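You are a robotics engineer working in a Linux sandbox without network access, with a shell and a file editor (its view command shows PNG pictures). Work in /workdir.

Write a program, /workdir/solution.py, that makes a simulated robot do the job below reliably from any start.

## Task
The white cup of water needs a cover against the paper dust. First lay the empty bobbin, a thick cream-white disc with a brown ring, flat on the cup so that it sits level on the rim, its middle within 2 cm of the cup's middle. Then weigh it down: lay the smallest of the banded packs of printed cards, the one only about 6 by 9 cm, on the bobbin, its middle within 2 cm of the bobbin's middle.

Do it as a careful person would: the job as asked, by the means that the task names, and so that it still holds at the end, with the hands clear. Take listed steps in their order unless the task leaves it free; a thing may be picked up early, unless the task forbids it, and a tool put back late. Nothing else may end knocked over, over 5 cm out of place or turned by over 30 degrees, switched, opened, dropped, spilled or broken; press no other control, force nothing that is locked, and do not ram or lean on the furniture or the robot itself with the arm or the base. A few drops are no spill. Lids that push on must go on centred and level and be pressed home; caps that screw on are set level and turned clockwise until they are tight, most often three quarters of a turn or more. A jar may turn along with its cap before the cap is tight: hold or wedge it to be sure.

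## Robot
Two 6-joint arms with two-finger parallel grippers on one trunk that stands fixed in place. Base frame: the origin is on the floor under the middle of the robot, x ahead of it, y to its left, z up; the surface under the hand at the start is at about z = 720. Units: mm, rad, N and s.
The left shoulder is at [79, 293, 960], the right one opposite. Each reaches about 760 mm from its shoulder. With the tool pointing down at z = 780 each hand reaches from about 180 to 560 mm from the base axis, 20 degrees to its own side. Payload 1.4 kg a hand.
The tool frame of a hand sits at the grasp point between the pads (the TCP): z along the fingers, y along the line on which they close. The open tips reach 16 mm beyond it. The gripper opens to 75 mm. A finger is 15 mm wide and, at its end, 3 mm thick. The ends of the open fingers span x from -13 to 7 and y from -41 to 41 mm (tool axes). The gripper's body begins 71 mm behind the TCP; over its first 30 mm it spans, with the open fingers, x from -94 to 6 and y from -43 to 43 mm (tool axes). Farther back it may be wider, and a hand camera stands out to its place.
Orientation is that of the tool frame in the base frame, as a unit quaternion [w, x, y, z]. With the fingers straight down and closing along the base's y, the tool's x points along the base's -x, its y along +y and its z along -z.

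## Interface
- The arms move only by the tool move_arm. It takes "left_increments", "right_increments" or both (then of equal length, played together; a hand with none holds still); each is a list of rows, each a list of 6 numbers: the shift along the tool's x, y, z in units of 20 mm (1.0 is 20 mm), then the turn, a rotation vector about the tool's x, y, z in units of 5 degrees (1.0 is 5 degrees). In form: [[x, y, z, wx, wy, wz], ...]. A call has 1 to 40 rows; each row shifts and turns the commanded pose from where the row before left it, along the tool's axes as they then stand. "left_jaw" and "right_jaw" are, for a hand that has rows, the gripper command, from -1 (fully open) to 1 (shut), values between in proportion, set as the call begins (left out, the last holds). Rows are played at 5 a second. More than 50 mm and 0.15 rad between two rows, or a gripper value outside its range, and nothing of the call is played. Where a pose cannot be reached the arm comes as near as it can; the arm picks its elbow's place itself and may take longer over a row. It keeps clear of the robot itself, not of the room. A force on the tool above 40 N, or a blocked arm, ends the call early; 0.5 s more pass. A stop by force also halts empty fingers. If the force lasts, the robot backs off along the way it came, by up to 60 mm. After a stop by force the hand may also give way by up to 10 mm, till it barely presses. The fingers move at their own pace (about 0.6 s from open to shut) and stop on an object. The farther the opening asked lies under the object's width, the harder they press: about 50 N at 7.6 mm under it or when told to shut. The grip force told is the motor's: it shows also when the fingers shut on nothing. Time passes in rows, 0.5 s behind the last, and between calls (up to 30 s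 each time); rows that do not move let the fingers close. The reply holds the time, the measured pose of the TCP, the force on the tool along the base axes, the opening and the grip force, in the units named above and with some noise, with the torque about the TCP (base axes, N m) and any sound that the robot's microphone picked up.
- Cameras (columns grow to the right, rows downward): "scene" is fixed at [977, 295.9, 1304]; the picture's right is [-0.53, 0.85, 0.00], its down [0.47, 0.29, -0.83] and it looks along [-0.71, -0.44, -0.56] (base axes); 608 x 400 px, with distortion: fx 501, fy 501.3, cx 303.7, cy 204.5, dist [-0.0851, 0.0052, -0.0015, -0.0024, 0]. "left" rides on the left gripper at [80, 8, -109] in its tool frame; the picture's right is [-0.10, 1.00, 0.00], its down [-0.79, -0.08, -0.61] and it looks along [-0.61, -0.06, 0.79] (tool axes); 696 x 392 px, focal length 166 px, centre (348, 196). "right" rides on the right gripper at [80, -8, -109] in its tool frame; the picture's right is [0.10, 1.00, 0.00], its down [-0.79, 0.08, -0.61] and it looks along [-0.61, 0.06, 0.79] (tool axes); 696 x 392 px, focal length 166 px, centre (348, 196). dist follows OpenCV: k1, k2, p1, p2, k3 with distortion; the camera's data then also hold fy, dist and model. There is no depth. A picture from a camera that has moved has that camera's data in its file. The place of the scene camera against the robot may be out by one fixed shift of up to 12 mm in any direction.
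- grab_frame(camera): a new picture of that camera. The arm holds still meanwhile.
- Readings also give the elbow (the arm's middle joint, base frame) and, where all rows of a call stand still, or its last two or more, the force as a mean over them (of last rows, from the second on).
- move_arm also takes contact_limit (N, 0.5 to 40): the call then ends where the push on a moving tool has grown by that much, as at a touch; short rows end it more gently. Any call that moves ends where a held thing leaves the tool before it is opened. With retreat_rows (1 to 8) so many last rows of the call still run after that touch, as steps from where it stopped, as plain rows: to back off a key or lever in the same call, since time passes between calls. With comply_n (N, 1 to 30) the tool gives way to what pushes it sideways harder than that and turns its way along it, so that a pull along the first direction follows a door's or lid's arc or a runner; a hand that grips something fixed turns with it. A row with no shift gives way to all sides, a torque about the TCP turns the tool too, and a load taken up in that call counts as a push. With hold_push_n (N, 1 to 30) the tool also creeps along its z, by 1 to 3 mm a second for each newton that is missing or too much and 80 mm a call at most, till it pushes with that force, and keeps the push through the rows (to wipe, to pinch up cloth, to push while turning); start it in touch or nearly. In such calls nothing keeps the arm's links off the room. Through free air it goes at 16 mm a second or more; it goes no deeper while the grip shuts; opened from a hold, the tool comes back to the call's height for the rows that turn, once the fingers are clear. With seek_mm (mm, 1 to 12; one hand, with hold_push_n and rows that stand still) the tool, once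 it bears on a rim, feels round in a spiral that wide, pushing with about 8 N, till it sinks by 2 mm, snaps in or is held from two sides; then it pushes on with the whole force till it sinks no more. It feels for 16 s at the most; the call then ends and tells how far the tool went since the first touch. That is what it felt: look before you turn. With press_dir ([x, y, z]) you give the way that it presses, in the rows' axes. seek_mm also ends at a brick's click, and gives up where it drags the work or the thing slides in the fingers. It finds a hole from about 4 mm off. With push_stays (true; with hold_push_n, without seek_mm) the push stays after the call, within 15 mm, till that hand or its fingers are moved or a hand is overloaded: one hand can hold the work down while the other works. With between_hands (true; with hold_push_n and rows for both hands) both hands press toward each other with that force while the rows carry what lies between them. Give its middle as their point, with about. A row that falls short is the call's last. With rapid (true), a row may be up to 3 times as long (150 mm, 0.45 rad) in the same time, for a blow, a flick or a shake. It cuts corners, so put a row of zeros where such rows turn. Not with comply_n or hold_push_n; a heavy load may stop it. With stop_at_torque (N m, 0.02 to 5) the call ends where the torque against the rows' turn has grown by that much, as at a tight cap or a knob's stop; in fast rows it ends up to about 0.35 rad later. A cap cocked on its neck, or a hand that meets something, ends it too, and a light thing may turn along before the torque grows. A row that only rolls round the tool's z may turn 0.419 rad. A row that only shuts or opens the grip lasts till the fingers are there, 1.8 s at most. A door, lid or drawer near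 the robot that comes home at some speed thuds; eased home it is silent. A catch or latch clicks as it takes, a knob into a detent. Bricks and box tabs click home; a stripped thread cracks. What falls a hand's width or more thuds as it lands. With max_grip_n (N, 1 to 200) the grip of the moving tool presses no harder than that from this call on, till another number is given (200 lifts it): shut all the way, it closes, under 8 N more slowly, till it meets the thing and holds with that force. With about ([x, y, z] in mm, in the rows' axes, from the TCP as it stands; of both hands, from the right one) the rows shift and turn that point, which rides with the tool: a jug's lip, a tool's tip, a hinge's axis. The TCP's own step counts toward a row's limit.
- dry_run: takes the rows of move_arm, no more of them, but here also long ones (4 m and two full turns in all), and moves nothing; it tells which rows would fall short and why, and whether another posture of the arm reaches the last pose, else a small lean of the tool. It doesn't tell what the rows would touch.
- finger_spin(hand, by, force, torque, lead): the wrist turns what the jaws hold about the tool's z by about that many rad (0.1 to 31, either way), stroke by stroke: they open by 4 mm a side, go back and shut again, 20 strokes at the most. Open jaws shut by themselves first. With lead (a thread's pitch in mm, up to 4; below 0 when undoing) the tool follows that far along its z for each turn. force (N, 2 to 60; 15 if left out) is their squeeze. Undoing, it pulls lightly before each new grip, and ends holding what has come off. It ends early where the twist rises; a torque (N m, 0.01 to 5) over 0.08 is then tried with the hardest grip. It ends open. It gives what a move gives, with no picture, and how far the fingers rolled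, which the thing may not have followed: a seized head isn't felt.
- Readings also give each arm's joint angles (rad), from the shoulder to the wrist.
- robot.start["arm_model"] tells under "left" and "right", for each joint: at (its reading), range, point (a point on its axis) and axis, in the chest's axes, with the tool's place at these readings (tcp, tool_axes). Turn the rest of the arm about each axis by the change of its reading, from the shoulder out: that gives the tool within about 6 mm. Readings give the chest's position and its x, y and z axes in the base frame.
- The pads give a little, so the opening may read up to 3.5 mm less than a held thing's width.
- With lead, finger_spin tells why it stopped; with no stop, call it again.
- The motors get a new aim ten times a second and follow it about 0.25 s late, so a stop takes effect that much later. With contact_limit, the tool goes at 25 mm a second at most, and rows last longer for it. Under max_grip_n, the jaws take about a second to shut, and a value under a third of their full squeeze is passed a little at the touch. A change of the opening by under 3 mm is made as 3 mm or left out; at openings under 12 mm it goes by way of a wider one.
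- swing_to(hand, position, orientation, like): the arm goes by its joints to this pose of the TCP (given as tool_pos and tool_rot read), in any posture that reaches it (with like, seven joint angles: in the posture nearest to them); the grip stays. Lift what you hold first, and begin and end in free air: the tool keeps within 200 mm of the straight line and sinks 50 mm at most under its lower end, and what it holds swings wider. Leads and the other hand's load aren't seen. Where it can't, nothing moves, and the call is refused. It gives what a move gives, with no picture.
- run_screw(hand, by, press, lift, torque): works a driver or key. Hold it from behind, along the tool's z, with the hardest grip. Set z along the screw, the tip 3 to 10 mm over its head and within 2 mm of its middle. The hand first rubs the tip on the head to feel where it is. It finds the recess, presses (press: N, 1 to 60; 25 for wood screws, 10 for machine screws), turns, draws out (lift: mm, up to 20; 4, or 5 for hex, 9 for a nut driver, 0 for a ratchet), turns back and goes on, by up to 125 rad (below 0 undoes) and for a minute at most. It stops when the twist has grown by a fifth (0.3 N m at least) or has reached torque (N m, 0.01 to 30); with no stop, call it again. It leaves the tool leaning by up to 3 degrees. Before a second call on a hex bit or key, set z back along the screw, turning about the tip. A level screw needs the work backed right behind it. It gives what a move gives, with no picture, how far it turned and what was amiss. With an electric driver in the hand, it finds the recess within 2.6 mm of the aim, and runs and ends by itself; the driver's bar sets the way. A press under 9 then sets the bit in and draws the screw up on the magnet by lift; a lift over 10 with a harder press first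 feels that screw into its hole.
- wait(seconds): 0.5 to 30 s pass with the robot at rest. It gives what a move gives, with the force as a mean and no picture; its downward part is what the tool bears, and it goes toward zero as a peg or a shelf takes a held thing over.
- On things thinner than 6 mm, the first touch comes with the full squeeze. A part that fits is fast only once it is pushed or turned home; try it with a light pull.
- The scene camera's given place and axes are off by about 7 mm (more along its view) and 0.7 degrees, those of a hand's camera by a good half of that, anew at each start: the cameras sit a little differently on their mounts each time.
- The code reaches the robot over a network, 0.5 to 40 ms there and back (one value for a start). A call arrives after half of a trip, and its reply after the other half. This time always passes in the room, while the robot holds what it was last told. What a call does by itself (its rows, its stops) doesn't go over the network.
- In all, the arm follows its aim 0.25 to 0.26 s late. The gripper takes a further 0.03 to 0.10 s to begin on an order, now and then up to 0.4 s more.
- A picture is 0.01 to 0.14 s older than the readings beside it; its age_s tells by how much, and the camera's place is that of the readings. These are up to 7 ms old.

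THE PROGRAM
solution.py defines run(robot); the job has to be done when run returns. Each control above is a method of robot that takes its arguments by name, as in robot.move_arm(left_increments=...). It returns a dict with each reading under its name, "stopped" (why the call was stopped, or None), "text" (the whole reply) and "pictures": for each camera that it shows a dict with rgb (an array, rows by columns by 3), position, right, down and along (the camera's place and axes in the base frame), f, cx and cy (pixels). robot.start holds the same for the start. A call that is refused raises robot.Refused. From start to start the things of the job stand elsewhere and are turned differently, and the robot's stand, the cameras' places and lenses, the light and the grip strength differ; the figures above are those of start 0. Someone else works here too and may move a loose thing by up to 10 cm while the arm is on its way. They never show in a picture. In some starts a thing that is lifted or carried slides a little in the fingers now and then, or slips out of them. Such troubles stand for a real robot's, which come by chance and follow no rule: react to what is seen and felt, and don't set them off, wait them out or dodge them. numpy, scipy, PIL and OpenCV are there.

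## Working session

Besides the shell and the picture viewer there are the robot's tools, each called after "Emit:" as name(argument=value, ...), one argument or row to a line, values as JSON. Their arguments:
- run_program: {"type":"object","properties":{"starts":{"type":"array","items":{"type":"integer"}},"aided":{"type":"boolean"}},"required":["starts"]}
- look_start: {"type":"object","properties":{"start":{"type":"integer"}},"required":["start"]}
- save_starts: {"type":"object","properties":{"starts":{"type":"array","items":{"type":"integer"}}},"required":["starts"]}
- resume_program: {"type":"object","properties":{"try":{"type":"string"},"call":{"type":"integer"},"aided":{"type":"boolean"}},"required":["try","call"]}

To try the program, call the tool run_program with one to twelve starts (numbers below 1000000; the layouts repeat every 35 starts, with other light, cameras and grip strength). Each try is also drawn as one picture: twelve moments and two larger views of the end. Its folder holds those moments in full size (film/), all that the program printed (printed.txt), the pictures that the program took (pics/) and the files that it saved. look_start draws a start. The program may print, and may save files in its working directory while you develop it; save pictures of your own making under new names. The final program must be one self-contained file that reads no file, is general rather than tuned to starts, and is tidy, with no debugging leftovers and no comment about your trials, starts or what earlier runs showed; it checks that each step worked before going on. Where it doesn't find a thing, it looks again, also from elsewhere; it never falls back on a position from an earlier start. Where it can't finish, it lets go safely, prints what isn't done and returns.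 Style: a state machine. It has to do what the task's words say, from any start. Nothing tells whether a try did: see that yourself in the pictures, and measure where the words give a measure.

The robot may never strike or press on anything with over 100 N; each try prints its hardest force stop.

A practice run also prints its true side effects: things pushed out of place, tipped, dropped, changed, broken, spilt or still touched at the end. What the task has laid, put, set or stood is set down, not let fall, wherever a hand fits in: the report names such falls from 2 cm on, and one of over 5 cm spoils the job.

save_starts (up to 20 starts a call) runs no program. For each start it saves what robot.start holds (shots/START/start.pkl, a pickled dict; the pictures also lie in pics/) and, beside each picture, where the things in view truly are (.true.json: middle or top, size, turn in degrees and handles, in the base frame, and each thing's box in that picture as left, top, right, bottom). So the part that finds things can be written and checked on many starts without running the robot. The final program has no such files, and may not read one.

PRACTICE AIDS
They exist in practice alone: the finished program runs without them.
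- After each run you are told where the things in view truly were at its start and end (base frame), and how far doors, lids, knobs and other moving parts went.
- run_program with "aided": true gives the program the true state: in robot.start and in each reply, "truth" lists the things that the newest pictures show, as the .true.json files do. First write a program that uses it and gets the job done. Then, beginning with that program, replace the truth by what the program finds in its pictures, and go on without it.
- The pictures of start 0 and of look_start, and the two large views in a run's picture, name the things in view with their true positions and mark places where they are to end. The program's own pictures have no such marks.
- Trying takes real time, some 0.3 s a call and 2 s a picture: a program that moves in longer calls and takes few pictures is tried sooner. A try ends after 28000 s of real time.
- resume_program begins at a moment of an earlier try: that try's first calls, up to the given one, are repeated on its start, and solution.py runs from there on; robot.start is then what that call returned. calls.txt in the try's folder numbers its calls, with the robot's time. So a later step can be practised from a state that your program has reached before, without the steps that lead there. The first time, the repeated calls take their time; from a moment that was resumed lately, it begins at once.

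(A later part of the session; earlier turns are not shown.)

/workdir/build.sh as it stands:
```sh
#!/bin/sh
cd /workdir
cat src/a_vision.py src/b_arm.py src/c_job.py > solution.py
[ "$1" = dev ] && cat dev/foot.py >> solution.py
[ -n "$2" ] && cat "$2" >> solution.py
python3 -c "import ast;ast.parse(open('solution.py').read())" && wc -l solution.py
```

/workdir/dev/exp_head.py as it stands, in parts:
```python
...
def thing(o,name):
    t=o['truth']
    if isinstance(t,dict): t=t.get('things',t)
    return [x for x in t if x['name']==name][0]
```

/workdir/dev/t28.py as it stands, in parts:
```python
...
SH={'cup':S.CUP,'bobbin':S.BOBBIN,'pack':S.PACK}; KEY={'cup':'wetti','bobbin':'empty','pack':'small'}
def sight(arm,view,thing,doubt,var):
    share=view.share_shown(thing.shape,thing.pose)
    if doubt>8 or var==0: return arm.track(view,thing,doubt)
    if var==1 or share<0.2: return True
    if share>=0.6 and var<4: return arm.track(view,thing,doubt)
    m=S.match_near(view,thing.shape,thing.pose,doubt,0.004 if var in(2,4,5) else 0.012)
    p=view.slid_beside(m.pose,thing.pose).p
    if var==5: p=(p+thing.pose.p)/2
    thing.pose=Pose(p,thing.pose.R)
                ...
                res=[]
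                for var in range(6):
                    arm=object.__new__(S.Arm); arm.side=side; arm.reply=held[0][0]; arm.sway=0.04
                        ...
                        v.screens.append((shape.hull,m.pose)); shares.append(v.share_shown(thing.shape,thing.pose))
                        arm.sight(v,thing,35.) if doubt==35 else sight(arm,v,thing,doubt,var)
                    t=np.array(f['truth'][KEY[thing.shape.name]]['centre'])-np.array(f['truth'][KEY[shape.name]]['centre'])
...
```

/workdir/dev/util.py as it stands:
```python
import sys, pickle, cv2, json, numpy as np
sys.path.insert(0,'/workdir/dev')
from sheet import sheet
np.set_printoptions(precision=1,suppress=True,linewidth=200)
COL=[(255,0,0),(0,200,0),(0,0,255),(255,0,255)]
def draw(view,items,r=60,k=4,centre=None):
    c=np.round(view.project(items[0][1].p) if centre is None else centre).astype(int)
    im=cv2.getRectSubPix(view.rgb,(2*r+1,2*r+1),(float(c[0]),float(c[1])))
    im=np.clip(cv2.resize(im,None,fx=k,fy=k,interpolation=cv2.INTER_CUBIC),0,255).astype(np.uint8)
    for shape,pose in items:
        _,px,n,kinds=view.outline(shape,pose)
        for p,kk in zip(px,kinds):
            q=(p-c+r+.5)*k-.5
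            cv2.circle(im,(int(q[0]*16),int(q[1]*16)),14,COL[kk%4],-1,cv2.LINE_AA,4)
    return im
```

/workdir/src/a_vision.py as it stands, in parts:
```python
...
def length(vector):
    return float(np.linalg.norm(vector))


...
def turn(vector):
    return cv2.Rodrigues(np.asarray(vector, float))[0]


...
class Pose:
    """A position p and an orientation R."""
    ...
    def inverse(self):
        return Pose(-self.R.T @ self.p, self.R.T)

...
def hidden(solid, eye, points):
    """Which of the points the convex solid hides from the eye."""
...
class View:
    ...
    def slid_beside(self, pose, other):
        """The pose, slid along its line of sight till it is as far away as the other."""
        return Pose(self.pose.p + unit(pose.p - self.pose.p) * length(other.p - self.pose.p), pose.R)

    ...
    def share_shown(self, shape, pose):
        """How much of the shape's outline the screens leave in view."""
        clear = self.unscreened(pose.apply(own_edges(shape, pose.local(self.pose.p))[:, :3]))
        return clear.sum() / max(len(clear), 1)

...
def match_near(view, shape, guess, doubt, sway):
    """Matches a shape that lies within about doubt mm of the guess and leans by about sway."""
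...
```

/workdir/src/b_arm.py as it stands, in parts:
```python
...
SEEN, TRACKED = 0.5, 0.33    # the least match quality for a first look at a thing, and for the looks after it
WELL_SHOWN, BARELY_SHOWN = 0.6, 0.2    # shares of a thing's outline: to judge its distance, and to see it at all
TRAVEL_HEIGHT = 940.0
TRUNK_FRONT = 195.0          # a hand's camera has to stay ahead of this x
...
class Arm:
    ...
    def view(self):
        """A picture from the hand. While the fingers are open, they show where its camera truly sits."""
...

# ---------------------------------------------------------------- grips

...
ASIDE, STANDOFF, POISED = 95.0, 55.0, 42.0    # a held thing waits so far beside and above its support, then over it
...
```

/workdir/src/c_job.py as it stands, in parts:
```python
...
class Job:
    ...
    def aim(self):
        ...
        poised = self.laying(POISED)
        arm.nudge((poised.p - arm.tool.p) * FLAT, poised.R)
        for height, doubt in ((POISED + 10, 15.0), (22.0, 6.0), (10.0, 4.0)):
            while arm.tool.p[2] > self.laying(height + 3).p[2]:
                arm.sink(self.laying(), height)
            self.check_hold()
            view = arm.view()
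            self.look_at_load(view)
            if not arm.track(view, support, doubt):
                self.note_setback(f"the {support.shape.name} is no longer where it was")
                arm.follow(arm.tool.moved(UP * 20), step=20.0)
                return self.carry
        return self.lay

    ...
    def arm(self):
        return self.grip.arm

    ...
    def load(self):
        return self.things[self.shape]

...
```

```bash
cd /workdir && python - <<'E'
p='src/b_arm.py'; s=open(p).read()
def rep(a,b):
    global s
    assert s.count(a)==1,(s.count(a),a)
    s=s.replace(a,b)
rep('''WELL_SHOWN, BARELY_SHOWN = 0.6, 0.2    # shares of a thing's outline: to judge its distance, and to see it at all
''','''BARELY_SHOWN = 0.2           # the least share of a thing's outline by which it can be matched
''')
a=s.index('    def sight('); b=s.index('# ---------------------------------------------------------------- grips')
s=s[:a]+'''    def sight(self, view, thing, doubt, least=SEEN, half_hidden=False):
        """Measures a level thing in a picture from the hand, if it is there. Its lean corrects twist and view.

        A half hidden thing does not tell its distance or lean well, so then the earlier measure of those is kept.
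        """
        match = match_near(view, thing.shape, thing.pose, doubt, self.sway)
        if match.quality < least or length(match.pose.p - thing.pose.p) > 2 * doubt + 400 * self.sway:
            return False
        if half_hidden:
            match.pose = Pose(view.slid_beside(match.pose, thing.pose).p, thing.pose.R)
        tool = self.tool
        self.twist = self.twist @ turn(tool.R.T @ match.pose.levelling)
        self.sway = max(0.012, self.sway / 2)
        correction = self.tool @ tool.inverse()
        view.pose = correction @ view.pose
        view.screens = [(solid, correction @ place) for solid, place in view.screens]
        thing.pose, thing.quality = correction @ match.pose, match.quality
        return True

    def track(self, view, thing, doubt, half_hidden=False):
        """Sights a thing once more, unless it is hidden. A match much poorer than the last means that it has gone."""
        if view.share_shown(thing.shape, thing.pose) < BARELY_SHOWN:
            return True
        return self.sight(view, thing, doubt, max(TRACKED, 0.6 * thing.quality), half_hidden)


'''+s[b:]
open(p,'w').write(s)
p='src/c_job.py'; s=open(p).read()
rep('''            if not arm.track(view, support, doubt):
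''','''            if not arm.track(view, support, doubt, half_hidden=height < POISED):
''')
open(p,'w').write(s)
E
./build.sh; cd dev; sed -e 's/for var in range(6)/for var in range(1)/' -e 's/else sight(arm,v,thing,doubt,var)/else (arm.track(v,thing,doubt,doubt<8) or print("lost",d,doubt))/' t28.py > t29.py; (python t29.py 0 & python t29.py 1; wait); python - <<'E'
import pickle, numpy as np
np.set_printoptions(precision=1, suppress=True, linewidth=200)
O=pickle.load(open('t28_0.pkl','rb'))+pickle.load(open('t28_1.pkl','rb'))
for name in('bobbin','pack'):
    s=[o for o in O if o[1]==name]; E=np.array([o[2] for o in s]); print(name,len(s))
    for v in range(E.shape[1]): print('  var',v,'mean',E[:,v].mean(0),'std',E[:,v].std(0),'max',np.abs(E[:,v]).max(0),s[np.abs(E[:,v,0]).argmax()][0])
E
cat t7.py | head -40
```

```text
1286 solution.py
lost ../runs/017_start2 6
bobbin 37
  var 0 mean [ 0.1 -0.1 -0.7] std [1.  0.3 0.7] max [3.  0.6 2.1] 018_start115
pack 37
  var 0 mean [ 0.3  0.  -0.8] std [1.  0.6 2. ] max [ 2.7  1.6 10.9] 018_start104
import sys; sys.path.insert(0,'/workdir/src')
from util import *
from a_vision import *
from kin import load, truth
import time
SH=[('empty bobbin',BOBBIN,733),('wetting cup',CUP,757.5),('small banded card pack',PACK,735)]
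for i in range(int(sys.argv[1]),int(sys.argv[2])):
    s=load(i); pic=s['pictures']['scene']; v=View(pic,camera_pose(pic)); T=truth(i); out=f'{i:2d} '; t0=time.time()
    for name,sh,z in SH:
        r=search(v,sh,z,0.015)
        if sh is BOBBIN: r2=search(v,sh,808,0.015)
        d=lambda m: np.linalg.norm(v.slid_to(m.pose,z).p-T[name]['centre'])
        good=[m for m in r if d(m)<35]; bad=[m for m in r if d(m)>=35]
        g=best(good) if good else None
        out+=(f'{g.quality:.2f} {(v.slid_to(g.pose,z).p-T[name]["centre"])[:2]} dz{g.pose.p[2]-z:3.0f}' if g else 'MISS').ljust(26)+f' bad {max([m.quality for m in bad]+[0]):.2f}'
        if sh is BOBBIN: out+=' up %.2f z%.0f'%(best(r2).quality,best(r2).pose.p[2])
        out+=' | '
    print(out,'%.1fs'%(time.time()-t0))
```

```bash
cd /workdir/dev && (python t7.py 0 18 > /tmp/a.txt & python t7.py 18 36 > /tmp/b.txt; wait); cat /tmp/a.txt /tmp/b.txt | cut -c1-52; cd .. && ./build.sh dev
```

```text
 0 0.73 [  7.2 -10.5] dz  4   bad 0.23 up 0.29 z806 
 1 0.76 [ -7.3 -16.1] dz  8   bad 0.33 up 0.24 z810 
 2 0.72 [-15.9  10.8] dz  3   bad 0.33 up 0.25 z806 
 3 0.83 [4.  3.8] dz  7       bad 0.22 up 0.28 z808 
 4 0.80 [0.2 2.4] dz  2       bad 0.42 up 0.24 z811 
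 5 0.76 [-1.2 -8.1] dz  4     bad 0.41 up 0.30 z804 
 6 0.81 [ 0.1 -4.2] dz  1     bad 0.41 up 0.29 z806 
 7 0.80 [ 7.2 -4.2] dz  5     bad 0.20 up 0.21 z803 
 8 0.79 [-5.5 11.6] dz -1     bad 0.44 up 0.33 z804 
 9 0.83 [12.8  1.6] dz -2     bad 0.37 up 0.27 z806 
10 0.81 [1.5 5.2] dz  1       bad 0.42 up 0.30 z804 
11 0.73 [ -3.5 -14.4] dz -0   bad 0.18 up 0.20 z803 
12 0.79 [ 15.2 -16. ] dz  0   bad 0.43 up 0.25 z804 
13 0.75 [ 2.  -0.6] dz  2     bad 0.20 up 0.23 z810 
14 0.77 [-18.7   1.3] dz  2   bad 0.35 up 0.25 z805 
15 0.77 [  5.7 -10.4] dz -1   bad 0.37 up 0.33 z804 
16 0.68 [ 9.5 -3.5] dz  0     bad 0.44 up 0.39 z805 
17 0.79 [0.8 1.7] dz -1       bad 0.22 up 0.34 z802 
18 0.71 [ 8.4 15.6] dz  3     bad 0.28 up 0.28 z804 
19 0.73 [12.  -1.3] dz  2     bad 0.20 up 0.22 z805 
20 0.80 [11.6 -6.2] dz  4     bad 0.40 up 0.24 z804 
21 0.81 [17.  -7.1] dz  4     bad 0.42 up 0.25 z804 
22 0.82 [-0.2 13.3] dz  4     bad 0.41 up 0.22 z811 
23 0.76 [17.9 13.8] dz  1     bad 0.42 up 0.27 z803 
24 0.82 [ -4.6 -11.4] dz  2   bad 0.30 up 0.31 z804 
25 0.78 [-1.9 18.2] dz -1     bad 0.35 up 0.24 z806 
26 0.80 [-1.8 -0.3] dz  2     bad 0.22 up 0.21 z805 
27 0.69 [-19.4 -17.6] dz  1   bad 0.41 up 0.45 z807 
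28 0.71 [-1.4 -9.4] dz  0     bad 0.39 up 0.26 z808 
29 0.77 [-0.9 -9.5] dz  3     bad 0.36 up 0.25 z811 
30 0.72 [ 2.8 -9. ] dz  3     bad 0.42 up 0.21 z809 
31 0.71 [-28.3  10.6] dz  5   bad 0.38 up 0.56 z804 
32 0.78 [-8.3 -3.2] dz -0     bad 0.26 up 0.27 z806 
33 0.72 [-7.9 -0.3] dz  0     bad 0.37 up 0.28 z805 
34 0.67 [11.4  2.8] dz  3     bad 0.24 up 0.40 z805 
35 0.82 [3.2 4.4] dz  5       bad 0.38 up 0.25 z805 
1386 solution.py
```

```bash
cd /workdir && ./build.sh && rm -rf src_v21 && cp -r src src_v21 && awk 'length>120' solution.py; python - <<'E'
import ast,re,collections
src=open('/workdir/solution.py').read(); t=ast.parse(src)
names=[n.name for n in ast.walk(t) if isinstance(n,(ast.FunctionDef,ast.ClassDef))]+[x.id for n in t.body if isinstance(n,ast.Assign) for tt in n.targets for x in ast.walk(tt) if isinstance(x,ast.Name)]
print([n for n in set(names) if len(re.findall(r'\b'+n+r'\b',src))<2])
E
```

```text
1286 solution.py
['__matmul__']
```

Emit:
run_program(
  starts=[224,225,226,227,228,229,230,231,232,233,234,254],
)

```text
start 224: the program ran to its end; ended at 279 s after 114 calls; force stops 0; side effects: none; picture: runs/031_start224/film.png
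truly, at the start (base frame, mm): empty bobbin middle [346.0, -117.0, 733.0], turned -37.0 degrees; wetting cup middle [581.0, -116.0, 758.0], turned -80.0 degrees; small banded card pack middle [415.0, 78.0, 735.0], turned -138.0 degrees; banded card pack middle [451.0, 235.0, 825.0], turned -142.0 degrees; banded card pack middle [450.0, 235.0, 795.0], turned -141.0 degrees; banded card pack middle [449.0, 239.0, 765.0], turned -140.0 degrees; banded card pack middle [448.0, 234.0, 735.0], turned -139.0 degrees
truly, at the end (base frame, mm): empty bobbin middle [579.0, -116.0, 808.0], turned -93.0 degrees; wetting cup middle [581.0, -116.0, 758.0], turned -79.0 degrees; small banded card pack middle [580.0, -115.0, 836.0], turned -163.0 degrees; banded card pack middle [451.0, 235.0, 825.0], turned -142.0 degrees; banded card pack middle [450.0, 235.0, 795.0], turned -141.0 degrees; small upright carton middle [530.0, 630.0, 820.0], turned -110.0 degrees; banded card pack middle [449.0, 239.0, 765.0], turned -140.0 degrees; banded card pack middle [448.0, 234.0, 735.0], turned -139.0 degrees; low sample box middle [420.0, 750.0, 740.0], turned -63.0 degrees
Setback: the bobbin is no longer where it was.
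Done.

start 225: the program ran to its end; ended at 225 s after 99 calls; force stops 0; side effects: none; picture: runs/031_start225/film.png
truly, at the start (base frame, mm): empty bobbin middle [483.0, -149.0, 733.0], turned -103.0 degrees; wetting cup middle [733.0, -125.0, 758.0], turned 98.0 degrees; small banded card pack middle [568.0, 55.0, 735.0], turned -138.0 degrees; banded card pack middle [614.0, 218.0, 825.0], turned -142.0 degrees; banded card pack middle [613.0, 218.0, 795.0], turned -141.0 degrees; banded card pack middle [612.0, 222.0, 765.0], turned -140.0 degrees; banded card pack middle [611.0, 217.0, 735.0], turned -139.0 degrees
truly, at the end (base frame, mm): empty bobbin middle [733.0, -126.0, 808.0], turned -109.0 degrees; wetting cup middle [733.0, -125.0, 758.0], turned 98.0 degrees; small banded card pack middle [736.0, -126.0, 836.0], turned -166.0 degrees; banded card pack middle [614.0, 218.0, 825.0], turned -142.0 degrees; small upright carton middle [630.0, 680.0, 820.0], turned -110.0 degrees; banded card pack middle [613.0, 218.0, 795.0], turned -141.0 degrees; banded card pack middle [612.0, 222.0, 765.0], turned -140.0 degrees
Done.

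start 226: the program ran to its end; ended at 251 s after 109 calls; force stops 0; side effects: none; picture: runs/031_start226/film.png
truly, at the start (base frame, mm): empty bobbin middle [361.0, -286.0, 733.0], turned -75.0 degrees; wetting cup middle [590.0, -328.0, 758.0], turned -101.0 degrees; small banded card pack middle [546.0, -75.0, 735.0], turned -138.0 degrees; banded card pack middle [501.0, 90.0, 825.0], turned -142.0 degrees; banded card pack middle [500.0, 90.0, 795.0], turned -141.0 degrees; banded card pack middle [499.0, 94.0, 765.0], turned -140.0 degrees; banded card pack middle [498.0, 89.0, 735.0], turned -139.0 degrees
truly, at the end (base frame, mm): empty bobbin middle [595.0, -330.0, 808.0], turned -79.0 degrees; wetting cup middle [590.0, -328.0, 758.0], turned -100.0 degrees; small banded card pack middle [596.0, -330.0, 836.0], turned 177.0 degrees; small upright carton middle [580.0, 680.0, 820.0], turned -110.0 degrees; banded card pack middle [501.0, 90.0, 825.0], turned -142.0 degrees
Setback: the bobbin is no longer where it was.
Done.

start 227: the program ran to its end; ended at 228 s after 103 calls; force stops 0; side effects: none; picture: runs/031_start227/film.png
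truly, at the start (base frame, mm): empty bobbin middle [408.0, 5.0, 733.0], turned 41.0 degrees; wetting cup middle [610.0, 146.0, 758.0], turned -90.0 degrees; small banded card pack middle [479.0, 276.0, 735.0], turned -138.0 degrees; banded card pack middle [502.0, 444.0, 825.0], turned -142.0 degrees; banded card pack middle [500.0, 444.0, 795.0], turned -141.0 degrees; banded card pack middle [499.0, 448.0, 765.0], turned -140.0 degrees; banded card pack middle [498.0, 443.0, 735.0], turned -139.0 degrees
truly, at the end (base frame, mm): empty bobbin middle [612.0, 144.0, 808.0], turned 67.0 degrees; wetting cup middle [610.0, 146.0, 758.0], turned -90.0 degrees; small banded card pack middle [611.0, 144.0, 836.0], turned 162.0 degrees; banded card pack middle [502.0, 444.0, 825.0], turned -142.0 degrees; banded card pack middle [500.0, 444.0, 795.0], turned -141.0 degrees; banded card pack middle [499.0, 448.0, 765.0], turned -140.0 degrees; banded card pack middle [498.0, 443.0, 735.0], turned -139.0 degrees; small upright carton middle [580.0, 730.0, 820.0], turned -110.0 degrees
Done.

start 228: the program ran to its end; ended at 232 s after 105 calls; force stops 0; side effects: none; picture: runs/031_start228/film.png
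truly, at the start (base frame, mm): empty bobbin middle [454.0, -152.0, 733.0], turned -180.0 degrees; wetting cup middle [614.0, -272.0, 758.0], turned -145.0 degrees; small banded card pack middle [599.0, -18.0, 735.0], turned -138.0 degrees; banded card pack middle [551.0, 147.0, 825.0], turned -142.0 degrees; banded card pack middle [550.0, 147.0, 795.0], turned -141.0 degrees; banded card pack middle [549.0, 151.0, 765.0], turned -140.0 degrees; banded card pack middle [548.0, 146.0, 735.0], turned -139.0 degrees
truly, at the end (base frame, mm): empty bobbin middle [612.0, -272.0, 808.0], turned 169.0 degrees; wetting cup middle [615.0, -272.0, 758.0], turned -145.0 degrees; small banded card pack middle [613.0, -272.0, 836.0], turned -175.0 degrees; small upright carton middle [630.0, 680.0, 820.0], turned -110.0 degrees; banded card pack middle [551.0, 147.0, 825.0], turned -142.0 degrees; banded card pack middle [550.0, 147.0, 795.0], turned -141.0 degrees
Done.

start 229: the program ran to its end; ended at 270 s after 117 calls; force stops 0; side effects: none; picture: runs/031_start229/film.png
truly, at the start (base frame, mm): empty bobbin middle [388.0, -128.0, 733.0], turned -56.0 degrees; wetting cup middle [615.0, -103.0, 758.0], turned -1.0 degrees; small banded card pack middle [457.0, 115.0, 735.0], turned -138.0 degrees; banded card pack middle [451.0, 281.0, 825.0], turned -142.0 degrees; banded card pack middle [450.0, 281.0, 795.0], turned -141.0 degrees; banded card pack middle [449.0, 285.0, 765.0], turned -140.0 degrees; banded card pack middle [448.0, 280.0, 735.0], turned -139.0 degrees
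truly, at the end (base frame, mm): empty bobbin middle [618.0, -103.0, 808.0], turned -87.0 degrees; wetting cup middle [615.0, -104.0, 758.0], turned 1.0 degrees; small banded card pack middle [618.0, -103.0, 836.0], turned -165.0 degrees; banded card pack middle [451.0, 281.0, 825.0], turned -142.0 degrees; banded card pack middle [450.0, 281.0, 795.0], turned -141.0 degrees; banded card pack middle [449.0, 285.0, 765.0], turned -140.0 degrees; small upright carton middle [530.0, 630.0, 820.0], turned -110.0 degrees; banded card pack middle [448.0, 280.0, 735.0], turned -139.0 degrees; low sample box middle [420.0, 750.0, 740.0], turned -63.0 degrees
Setback: the bobbin is no longer where it was.
Done.

start 230: the program ran to its end; ended at 252 s after 108 calls; force stops 0; side effects: none; picture: runs/031_start230/film.png
truly, at the start (base frame, mm): empty bobbin middle [459.0, -129.0, 733.0], turned 70.0 degrees; wetting cup middle [610.0, -95.0, 758.0], turned 61.0 degrees; small banded card pack middle [547.0, 130.0, 735.0], turned -138.0 degrees; banded card pack middle [551.0, 292.0, 825.0], turned -142.0 degrees; banded card pack middle [550.0, 292.0, 795.0], turned -141.0 degrees; banded card pack middle [549.0, 296.0, 765.0], turned -140.0 degrees; banded card pack middle [548.0, 291.0, 735.0], turned -139.0 degrees
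truly, at the end (base frame, mm): empty bobbin middle [611.0, -95.0, 808.0], turned 66.0 degrees; wetting cup middle [610.0, -95.0, 758.0], turned 61.0 degrees; small banded card pack middle [610.0, -95.0, 836.0], turned -160.0 degrees; banded card pack middle [551.0, 292.0, 825.0], turned -142.0 degrees; banded card pack middle [550.0, 292.0, 795.0], turned -141.0 degrees; banded card pack middle [549.0, 296.0, 765.0], turned -140.0 degrees; banded card pack middle [548.0, 291.0, 735.0], turned -139.0 degrees; small upright carton middle [630.0, 680.0, 820.0], turned -110.0 degrees
Done.

start 231: the program ran to its end; ended at 264 s after 114 calls; force stops 0; side effects: none; picture: runs/031_start231/film.png
truly, at the start (base frame, mm): empty bobbin middle [526.0, -242.0, 733.0], turned -106.0 degrees; wetting cup middle [627.0, -124.0, 758.0], turned 140.0 degrees; small banded card pack middle [568.0, 1.0, 735.0], turned -138.0 degrees; banded card pack middle [614.0, 168.0, 825.0], turned -142.0 degrees; banded card pack middle [613.0, 168.0, 795.0], turned -141.0 degrees; banded card pack middle [612.0, 172.0, 765.0], turned -140.0 degrees; banded card pack middle [611.0, 167.0, 735.0], turned -139.0 degrees
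truly, at the end (base frame, mm): empty bobbin middle [628.0, -123.0, 808.0], turned -96.0 degrees; wetting cup middle [627.0, -124.0, 758.0], turned 140.0 degrees; small banded card pack middle [628.0, -123.0, 836.0], turned -163.0 degrees; small upright carton middle [530.0, 630.0, 820.0], turned -110.0 degrees; low sample box middle [420.0, 750.0, 740.0], turned -63.0 degrees; banded card pack middle [614.0, 168.0, 825.0], turned -142.0 degrees
Setback: the bobbin is no longer where it was.
Done.

start 232: the program ran to its end; ended at 260 s after 115 calls; force stops 0; side effects: none; picture: runs/031_start232/film.png
truly, at the start (base frame, mm): empty bobbin middle [385.0, -166.0, 733.0], turned -161.0 degrees; wetting cup middle [532.0, -252.0, 758.0], turned -97.0 degrees; small banded card pack middle [430.0, -8.0, 735.0], turned -138.0 degrees; banded card pack middle [501.0, 161.0, 825.0], turned -142.0 degrees; banded card pack middle [500.0, 161.0, 795.0], turned -141.0 degrees; banded card pack middle [499.0, 165.0, 765.0], turned -140.0 degrees; banded card pack middle [498.0, 160.0, 735.0], turned -139.0 degrees
truly, at the end (base frame, mm): empty bobbin middle [533.0, -253.0, 808.0], turned 153.0 degrees; wetting cup middle [532.0, -252.0, 758.0], turned -97.0 degrees; small banded card pack middle [534.0, -252.0, 836.0], turned -172.0 degrees; banded card pack middle [501.0, 161.0, 825.0], turned -142.0 degrees; banded card pack middle [500.0, 161.0, 795.0], turned -141.0 degrees; banded card pack middle [499.0, 165.0, 765.0], turned -140.0 degrees; small upright carton middle [580.0, 730.0, 820.0], turned -110.0 degrees; banded card pack middle [498.0, 160.0, 735.0], turned -139.0 degrees
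Setback: the bobbin is no longer where it was.
Done.

start 233: the program ran to its end; ended at 254 s after 105 calls; force stops 0; side effects: none; picture: runs/031_start233/film.png
truly, at the start (base frame, mm): empty bobbin middle [464.0, -151.0, 733.0], turned -143.0 degrees; wetting cup middle [667.0, -145.0, 758.0], turned 159.0 degrees; small banded card pack middle [548.0, 9.0, 735.0], turned -138.0 degrees; banded card pack middle [593.0, 168.0, 825.0], turned -142.0 degrees; banded card pack middle [592.0, 168.0, 795.0], turned -141.0 degrees; banded card pack middle [591.0, 172.0, 765.0], turned -140.0 degrees; banded card pack middle [590.0, 167.0, 735.0], turned -139.0 degrees
truly, at the end (base frame, mm): empty bobbin middle [666.0, -147.0, 808.0], turned -148.0 degrees; wetting cup middle [667.0, -145.0, 758.0], turned 161.0 degrees; small banded card pack middle [669.0, -146.0, 836.0], turned -165.0 degrees; small upright carton middle [530.0, 630.0, 820.0], turned -110.0 degrees; banded card pack middle [593.0, 168.0, 825.0], turned -142.0 degrees; banded card pack middle [592.0, 168.0, 795.0], turned -141.0 degrees
Done.

start 234: the program ran to its end; ended at 271 s after 118 calls; force stops 0; side effects: none; picture: runs/031_start234/film.png
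truly, at the start (base frame, mm): empty bobbin middle [413.0, -191.0, 733.0], turned 138.0 degrees; wetting cup middle [567.0, -190.0, 758.0], turned 55.0 degrees; small banded card pack middle [508.0, 76.0, 735.0], turned -138.0 degrees; banded card pack middle [501.0, 240.0, 825.0], turned -142.0 degrees; banded card pack middle [500.0, 240.0, 795.0], turned -141.0 degrees; banded card pack middle [499.0, 244.0, 765.0], turned -140.0 degrees; banded card pack middle [498.0, 239.0, 735.0], turned -139.0 degrees
truly, at the end (base frame, mm): empty bobbin middle [571.0, -191.0, 808.0], turned 121.0 degrees; wetting cup middle [567.0, -190.0, 758.0], turned 54.0 degrees; small banded card pack middle [573.0, -190.0, 836.0], turned -165.0 degrees; banded card pack middle [501.0, 240.0, 825.0], turned -142.0 degrees; banded card pack middle [500.0, 240.0, 795.0], turned -141.0 degrees; banded card pack middle [499.0, 244.0, 765.0], turned -140.0 degrees; small upright carton middle [580.0, 630.0, 820.0], turned -110.0 degrees; banded card pack middle [498.0, 239.0, 735.0], turned -139.0 degrees; low sample box middle [470.0, 750.0, 740.0], turned -63.0 degrees
Setback: the bobbin is no longer where it was.
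Done.

start 254: the program ran to its end; ended at 227 s after 103 calls; force stops 0; side effects: none; picture: runs/031_start254/film.png
truly, at the start (base frame, mm): empty bobbin middle [433.0, -231.0, 733.0], turned 36.0 degrees; wetting cup middle [626.0, -167.0, 758.0], turned -14.0 degrees; small banded card pack middle [564.0, -17.0, 735.0], turned -138.0 degrees; banded card pack middle [551.0, 157.0, 825.0], turned -142.0 degrees; banded card pack middle [550.0, 157.0, 795.0], turned -141.0 degrees; banded card pack middle [549.0, 161.0, 765.0], turned -140.0 degrees; banded card pack middle [548.0, 156.0, 735.0], turned -139.0 degrees
truly, at the end (base frame, mm): empty bobbin middle [628.0, -166.0, 808.0], turned 39.0 degrees; wetting cup middle [626.0, -167.0, 758.0], turned -14.0 degrees; small banded card pack middle [629.0, -166.0, 836.0], turned -168.0 degrees; banded card pack middle [551.0, 157.0, 825.0], turned -142.0 degrees; banded card pack middle [550.0, 157.0, 795.0], turned -141.0 degrees; banded card pack middle [549.0, 161.0, 765.0], turned -140.0 degrees
Done.
```

```bash
cd /workdir && cmp solution.py runs/031_start224/solution.py && echo same && cp solution.py solution_v21.py
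```

```text
same
```

Emit:
run_program(
  starts=[235,236,237,238,239,240,241,242,243,244,245,246],
)

```text
start 235: the program ran to its end; ended at 221 s after 103 calls; force stops 0; side effects: none; picture: runs/032_start235/film.png
truly, at the start (base frame, mm): empty bobbin middle [362.0, -249.0, 733.0], turned -151.0 degrees; wetting cup middle [438.0, -98.0, 758.0], turned 92.0 degrees; small banded card pack middle [396.0, 20.0, 735.0], turned -138.0 degrees; banded card pack middle [410.0, 168.0, 825.0], turned -142.0 degrees; banded card pack middle [409.0, 168.0, 795.0], turned -141.0 degrees; banded card pack middle [408.0, 172.0, 765.0], turned -140.0 degrees; banded card pack middle [407.0, 167.0, 735.0], turned -139.0 degrees
truly, at the end (base frame, mm): empty bobbin middle [445.0, -93.0, 808.0], turned -149.0 degrees; wetting cup middle [438.0, -98.0, 758.0], turned 91.0 degrees; small banded card pack middle [446.0, -93.0, 836.0], turned -151.0 degrees; small upright carton middle [530.0, 630.0, 820.0], turned -110.0 degrees; banded card pack middle [410.0, 168.0, 825.0], turned -142.0 degrees; banded card pack middle [409.0, 168.0, 795.0], turned -141.0 degrees; banded card pack middle [408.0, 172.0, 765.0], turned -140.0 degrees; banded card pack middle [407.0, 167.0, 735.0], turned -139.0 degrees; low sample box middle [420.0, 750.0, 740.0], turned -63.0 degrees
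Done.

start 236: the program ran to its end; ended at 221 s after 100 calls; force stops 0; side effects: none; picture: runs/032_start236/film.png
truly, at the start (base frame, mm): empty bobbin middle [456.0, -317.0, 733.0], turned -37.0 degrees; wetting cup middle [606.0, -366.0, 758.0], turned -115.0 degrees; small banded card pack middle [475.0, -123.0, 735.0], turned -138.0 degrees; banded card pack middle [551.0, 36.0, 825.0], turned -142.0 degrees; banded card pack middle [550.0, 36.0, 795.0], turned -141.0 degrees; banded card pack middle [549.0, 40.0, 765.0], turned -140.0 degrees; banded card pack middle [548.0, 35.0, 735.0], turned -139.0 degrees
truly, at the end (base frame, mm): empty bobbin middle [603.0, -367.0, 808.0], turned -42.0 degrees; wetting cup middle [606.0, -366.0, 758.0], turned -114.0 degrees; small banded card pack middle [603.0, -367.0, 836.0], turned 173.0 degrees; small upright carton middle [630.0, 630.0, 820.0], turned -110.0 degrees; low sample box middle [520.0, 750.0, 740.0], turned -63.0 degrees
Done.

start 237: the program ran to its end; ended at 247 s after 102 calls; force stops 0; side effects: none; picture: runs/032_start237/film.png
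truly, at the start (base frame, mm): empty bobbin middle [440.0, 130.0, 733.0], turned -90.0 degrees; wetting cup middle [610.0, 160.0, 758.0], turned -90.0 degrees; small banded card pack middle [547.0, 300.0, 735.0], turned -138.0 degrees; banded card pack middle [502.0, 458.0, 825.0], turned -142.0 degrees; banded card pack middle [500.0, 458.0, 795.0], turned -141.0 degrees; banded card pack middle [499.0, 462.0, 765.0], turned -140.0 degrees; banded card pack middle [498.0, 457.0, 735.0], turned -139.0 degrees
truly, at the end (base frame, mm): empty bobbin middle [608.0, 161.0, 808.0], turned -80.0 degrees; wetting cup middle [610.0, 160.0, 758.0], turned -90.0 degrees; small banded card pack middle [609.0, 159.0, 836.0], turned 166.0 degrees; banded card pack middle [502.0, 458.0, 825.0], turned -142.0 degrees; banded card pack middle [498.0, 457.0, 735.0], turned -139.0 degrees
Done.

start 238: the program ran to its end; ended at 230 s after 105 calls; force stops 0; side effects: none; picture: runs/032_start238/film.png
truly, at the start (base frame, mm): empty bobbin middle [296.0, -110.0, 733.0], turned -90.0 degrees; wetting cup middle [415.0, -103.0, 758.0], turned -33.0 degrees; small banded card pack middle [364.0, 62.0, 735.0], turned -138.0 degrees; banded card pack middle [357.0, 218.0, 825.0], turned -142.0 degrees; banded card pack middle [356.0, 218.0, 795.0], turned -141.0 degrees; banded card pack middle [355.0, 222.0, 765.0], turned -140.0 degrees; banded card pack middle [354.0, 217.0, 735.0], turned -139.0 degrees
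truly, at the end (base frame, mm): empty bobbin middle [419.0, -103.0, 808.0], turned -63.0 degrees; wetting cup middle [415.0, -103.0, 758.0], turned -33.0 degrees; small banded card pack middle [423.0, -101.0, 836.0], turned -146.0 degrees; banded card pack middle [357.0, 218.0, 825.0], turned -142.0 degrees; banded card pack middle [356.0, 218.0, 795.0], turned -141.0 degrees; banded card pack middle [355.0, 222.0, 765.0], turned -140.0 degrees; banded card pack middle [354.0, 217.0, 735.0], turned -139.0 degrees
Done.

start 239: the program ran to its end; ended at 257 s after 109 calls; force stops 0; side effects: none; picture: runs/032_start239/film.png
truly, at the start (base frame, mm): empty bobbin middle [479.0, -228.0, 733.0], turned -163.0 degrees; wetting cup middle [610.0, -241.0, 758.0], turned -106.0 degrees; small banded card pack middle [542.0, -13.0, 735.0], turned -138.0 degrees; banded card pack middle [551.0, 160.0, 825.0], turned -142.0 degrees; banded card pack middle [550.0, 160.0, 795.0], turned -141.0 degrees; banded card pack middle [549.0, 164.0, 765.0], turned -140.0 degrees; banded card pack middle [548.0, 159.0, 735.0], turned -139.0 degrees
truly, at the end (base frame, mm): empty bobbin middle [609.0, -242.0, 808.0], turned -161.0 degrees; wetting cup middle [610.0, -241.0, 758.0], turned -105.0 degrees; small banded card pack middle [605.0, -242.0, 836.0], turned -177.0 degrees; banded card pack middle [551.0, 160.0, 825.0], turned -142.0 degrees; banded card pack middle [550.0, 160.0, 795.0], turned -141.0 degrees; small upright carton middle [630.0, 680.0, 820.0], turned -110.0 degrees; banded card pack middle [549.0, 164.0, 765.0], turned -140.0 degrees
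Done.

start 240: the program ran to its end; ended at 226 s after 104 calls; force stops 0; side effects: none; picture: runs/032_start240/film.png
truly, at the start (base frame, mm): empty bobbin middle [509.0, -138.0, 733.0], turned -59.0 degrees; wetting cup middle [678.0, -147.0, 758.0], turned 48.0 degrees; small banded card pack middle [649.0, 98.0, 735.0], turned -138.0 degrees; banded card pack middle [604.0, 268.0, 825.0], turned -142.0 degrees; banded card pack middle [603.0, 268.0, 795.0], turned -141.0 degrees; banded card pack middle [602.0, 272.0, 765.0], turned -140.0 degrees; banded card pack middle [601.0, 267.0, 735.0], turned -139.0 degrees
truly, at the end (base frame, mm): empty bobbin middle [675.0, -149.0, 808.0], turned -64.0 degrees; wetting cup middle [677.0, -147.0, 758.0], turned 49.0 degrees; small banded card pack middle [680.0, -150.0, 836.0], turned -166.0 degrees; banded card pack middle [604.0, 268.0, 825.0], turned -142.0 degrees; banded card pack middle [603.0, 268.0, 795.0], turned -141.0 degrees; banded card pack middle [602.0, 272.0, 765.0], turned -140.0 degrees; banded card pack middle [601.0, 267.0, 735.0], turned -139.0 degrees
Done.

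start 241: the program ran to its end; ended at 252 s after 104 calls; force stops 0; side effects: none; picture: runs/032_start241/film.png
truly, at the start (base frame, mm): empty bobbin middle [347.0, -45.0, 733.0], turned -98.0 degrees; wetting cup middle [560.0, 86.0, 758.0], turned -90.0 degrees; small banded card pack middle [448.0, 213.0, 735.0], turned -138.0 degrees; banded card pack middle [452.0, 384.0, 825.0], turned -142.0 degrees; banded card pack middle [450.0, 384.0, 795.0], turned -141.0 degrees; banded card pack middle [449.0, 388.0, 765.0], turned -140.0 degrees; banded card pack middle [448.0, 383.0, 735.0], turned -139.0 degrees
truly, at the end (base frame, mm): empty bobbin middle [563.0, 86.0, 808.0], turned -70.0 degrees; wetting cup middle [560.0, 86.0, 758.0], turned -90.0 degrees; small banded card pack middle [562.0, 86.0, 836.0], turned 160.0 degrees; banded card pack middle [452.0, 384.0, 825.0], turned -142.0 degrees
Done.

start 242: the program ran to its end; ended at 280 s after 113 calls; force stops 0; side effects: none; picture: runs/032_start242/film.png
truly, at the start (base frame, mm): empty bobbin middle [405.0, -183.0, 733.0], turned 46.0 degrees; wetting cup middle [517.0, -144.0, 758.0], turned -156.0 degrees; small banded card pack middle [502.0, 99.0, 735.0], turned -138.0 degrees; banded card pack middle [450.0, 268.0, 825.0], turned -142.0 degrees; banded card pack middle [449.0, 268.0, 795.0], turned -141.0 degrees; banded card pack middle [448.0, 272.0, 765.0], turned -140.0 degrees; banded card pack middle [447.0, 267.0, 735.0], turned -139.0 degrees
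truly, at the end (base frame, mm): empty bobbin middle [520.0, -143.0, 808.0], turned 56.0 degrees; wetting cup middle [517.0, -144.0, 758.0], turned -156.0 degrees; small banded card pack middle [520.0, -143.0, 836.0], turned -160.0 degrees; banded card pack middle [450.0, 268.0, 825.0], turned -142.0 degrees; banded card pack middle [449.0, 268.0, 795.0], turned -141.0 degrees; banded card pack middle [448.0, 272.0, 765.0], turned -140.0 degrees; banded card pack middle [447.0, 267.0, 735.0], turned -139.0 degrees
Setback: the bobbin is no longer where it was.
Done.

start 243: the program ran to its end; ended at 223 s after 100 calls; force stops 0; side effects: none; picture: runs/032_start243/film.png
truly, at the start (base frame, mm): empty bobbin middle [337.0, -125.0, 733.0], turned -97.0 degrees; wetting cup middle [517.0, -130.0, 758.0], turned -119.0 degrees; small banded card pack middle [413.0, 135.0, 735.0], turned -138.0 degrees; banded card pack middle [451.0, 296.0, 825.0], turned -142.0 degrees; banded card pack middle [450.0, 296.0, 795.0], turned -141.0 degrees; banded card pack middle [449.0, 300.0, 765.0], turned -140.0 degrees; banded card pack middle [448.0, 295.0, 735.0], turned -139.0 degrees
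truly, at the end (base frame, mm): empty bobbin middle [522.0, -130.0, 808.0], turned -122.0 degrees; wetting cup middle [517.0, -130.0, 758.0], turned -118.0 degrees; small banded card pack middle [523.0, -129.0, 836.0], turned -163.0 degrees; banded card pack middle [451.0, 296.0, 825.0], turned -142.0 degrees; banded card pack middle [450.0, 296.0, 795.0], turned -141.0 degrees; banded card pack middle [449.0, 300.0, 765.0], turned -140.0 degrees; banded card pack middle [448.0, 295.0, 735.0], turned -139.0 degrees; small upright carton middle [530.0, 630.0, 820.0], turned -110.0 degrees; low sample box middle [420.0, 750.0, 740.0], turned -63.0 degrees
Done.

start 244: the program ran to its end; ended at 259 s after 110 calls; force stops 0; side effects: none; picture: runs/032_start244/film.png
truly, at the start (base frame, mm): empty bobbin middle [362.0, -88.0, 733.0], turned 22.0 degrees; wetting cup middle [621.0, -65.0, 758.0], turned 91.0 degrees; small banded card pack middle [514.0, -27.0, 735.0], turned -138.0 degrees; banded card pack middle [501.0, 133.0, 825.0], turned -142.0 degrees; banded card pack middle [500.0, 133.0, 795.0], turned -141.0 degrees; banded card pack middle [499.0, 137.0, 765.0], turned -140.0 degrees; banded card pack middle [498.0, 132.0, 735.0], turned -139.0 degrees
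truly, at the end (base frame, mm): empty bobbin middle [622.0, -64.0, 808.0], turned 9.0 degrees; wetting cup middle [621.0, -65.0, 758.0], turned 91.0 degrees; small banded card pack middle [623.0, -64.0, 836.0], turned -157.0 degrees; small upright carton middle [580.0, 680.0, 820.0], turned -110.0 degrees; banded card pack middle [501.0, 133.0, 825.0], turned -142.0 degrees; banded card pack middle [500.0, 133.0, 795.0], turned -141.0 degrees; banded card pack middle [499.0, 137.0, 765.0], turned -140.0 degrees
Done.

start 245: the program ran to its end; ended at 297 s after 131 calls; force stops 0; side effects: none; picture: runs/032_start245/film.png
truly, at the start (base frame, mm): empty bobbin middle [433.0, -117.0, 733.0], turned 75.0 degrees; wetting cup middle [641.0, -90.0, 758.0], turned 116.0 degrees; small banded card pack middle [508.0, 122.0, 735.0], turned -138.0 degrees; banded card pack middle [501.0, 294.0, 825.0], turned -142.0 degrees; banded card pack middle [500.0, 294.0, 795.0], turned -141.0 degrees; banded card pack middle [499.0, 298.0, 765.0], turned -140.0 degrees; banded card pack middle [498.0, 293.0, 735.0], turned -139.0 degrees
truly, at the end (base frame, mm): empty bobbin middle [650.0, -88.0, 808.0], turned 64.0 degrees; wetting cup middle [641.0, -90.0, 758.0], turned 116.0 degrees; small banded card pack middle [650.0, -88.0, 836.0], turned -162.0 degrees; banded card pack middle [501.0, 294.0, 825.0], turned -142.0 degrees; banded card pack middle [500.0, 294.0, 795.0], turned -141.0 degrees; banded card pack middle [499.0, 298.0, 765.0], turned -140.0 degrees; banded card pack middle [498.0, 293.0, 735.0], turned -139.0 degrees; small upright carton middle [580.0, 630.0, 820.0], turned -110.0 degrees; low sample box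 middle [470.0, 750.0, 740.0], turned -63.0 degrees
Setback: stopped in row 13 (right hand): the held thing left the tool; the commanded pose is now the measured one.
Done.

start 246: the program ran to its end; ended at 256 s after 114 calls; force stops 0; side effects: none; picture: runs/032_start246/film.png
truly, at the start (base frame, mm): empty bobbin middle [412.0, -187.0, 733.0], turned -143.0 degrees; wetting cup middle [607.0, -159.0, 758.0], turned 81.0 degrees; small banded card pack middle [428.0, 20.0, 735.0], turned -138.0 degrees; banded card pack middle [442.0, 168.0, 825.0], turned -142.0 degrees; banded card pack middle [441.0, 168.0, 795.0], turned -141.0 degrees; banded card pack middle [440.0, 172.0, 765.0], turned -140.0 degrees; banded card pack middle [439.0, 167.0, 735.0], turned -139.0 degrees
truly, at the end (base frame, mm): empty bobbin middle [608.0, -161.0, 808.0], turned -159.0 degrees; wetting cup middle [606.0, -160.0, 758.0], turned 82.0 degrees; small banded card pack middle [612.0, -160.0, 836.0], turned -169.0 degrees; banded card pack middle [442.0, 168.0, 825.0], turned -142.0 degrees; small upright carton middle [580.0, 630.0, 820.0], turned -110.0 degrees; banded card pack middle [441.0, 168.0, 795.0], turned -141.0 degrees; banded card pack middle [440.0, 172.0, 765.0], turned -140.0 degrees; banded card pack middle [439.0, 167.0, 735.0], turned -139.0 degrees; low sample box middle [470.0, 750.0, 740.0], turned -63.0 degrees
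Setback: the bobbin is no longer where it was.
Done.
```

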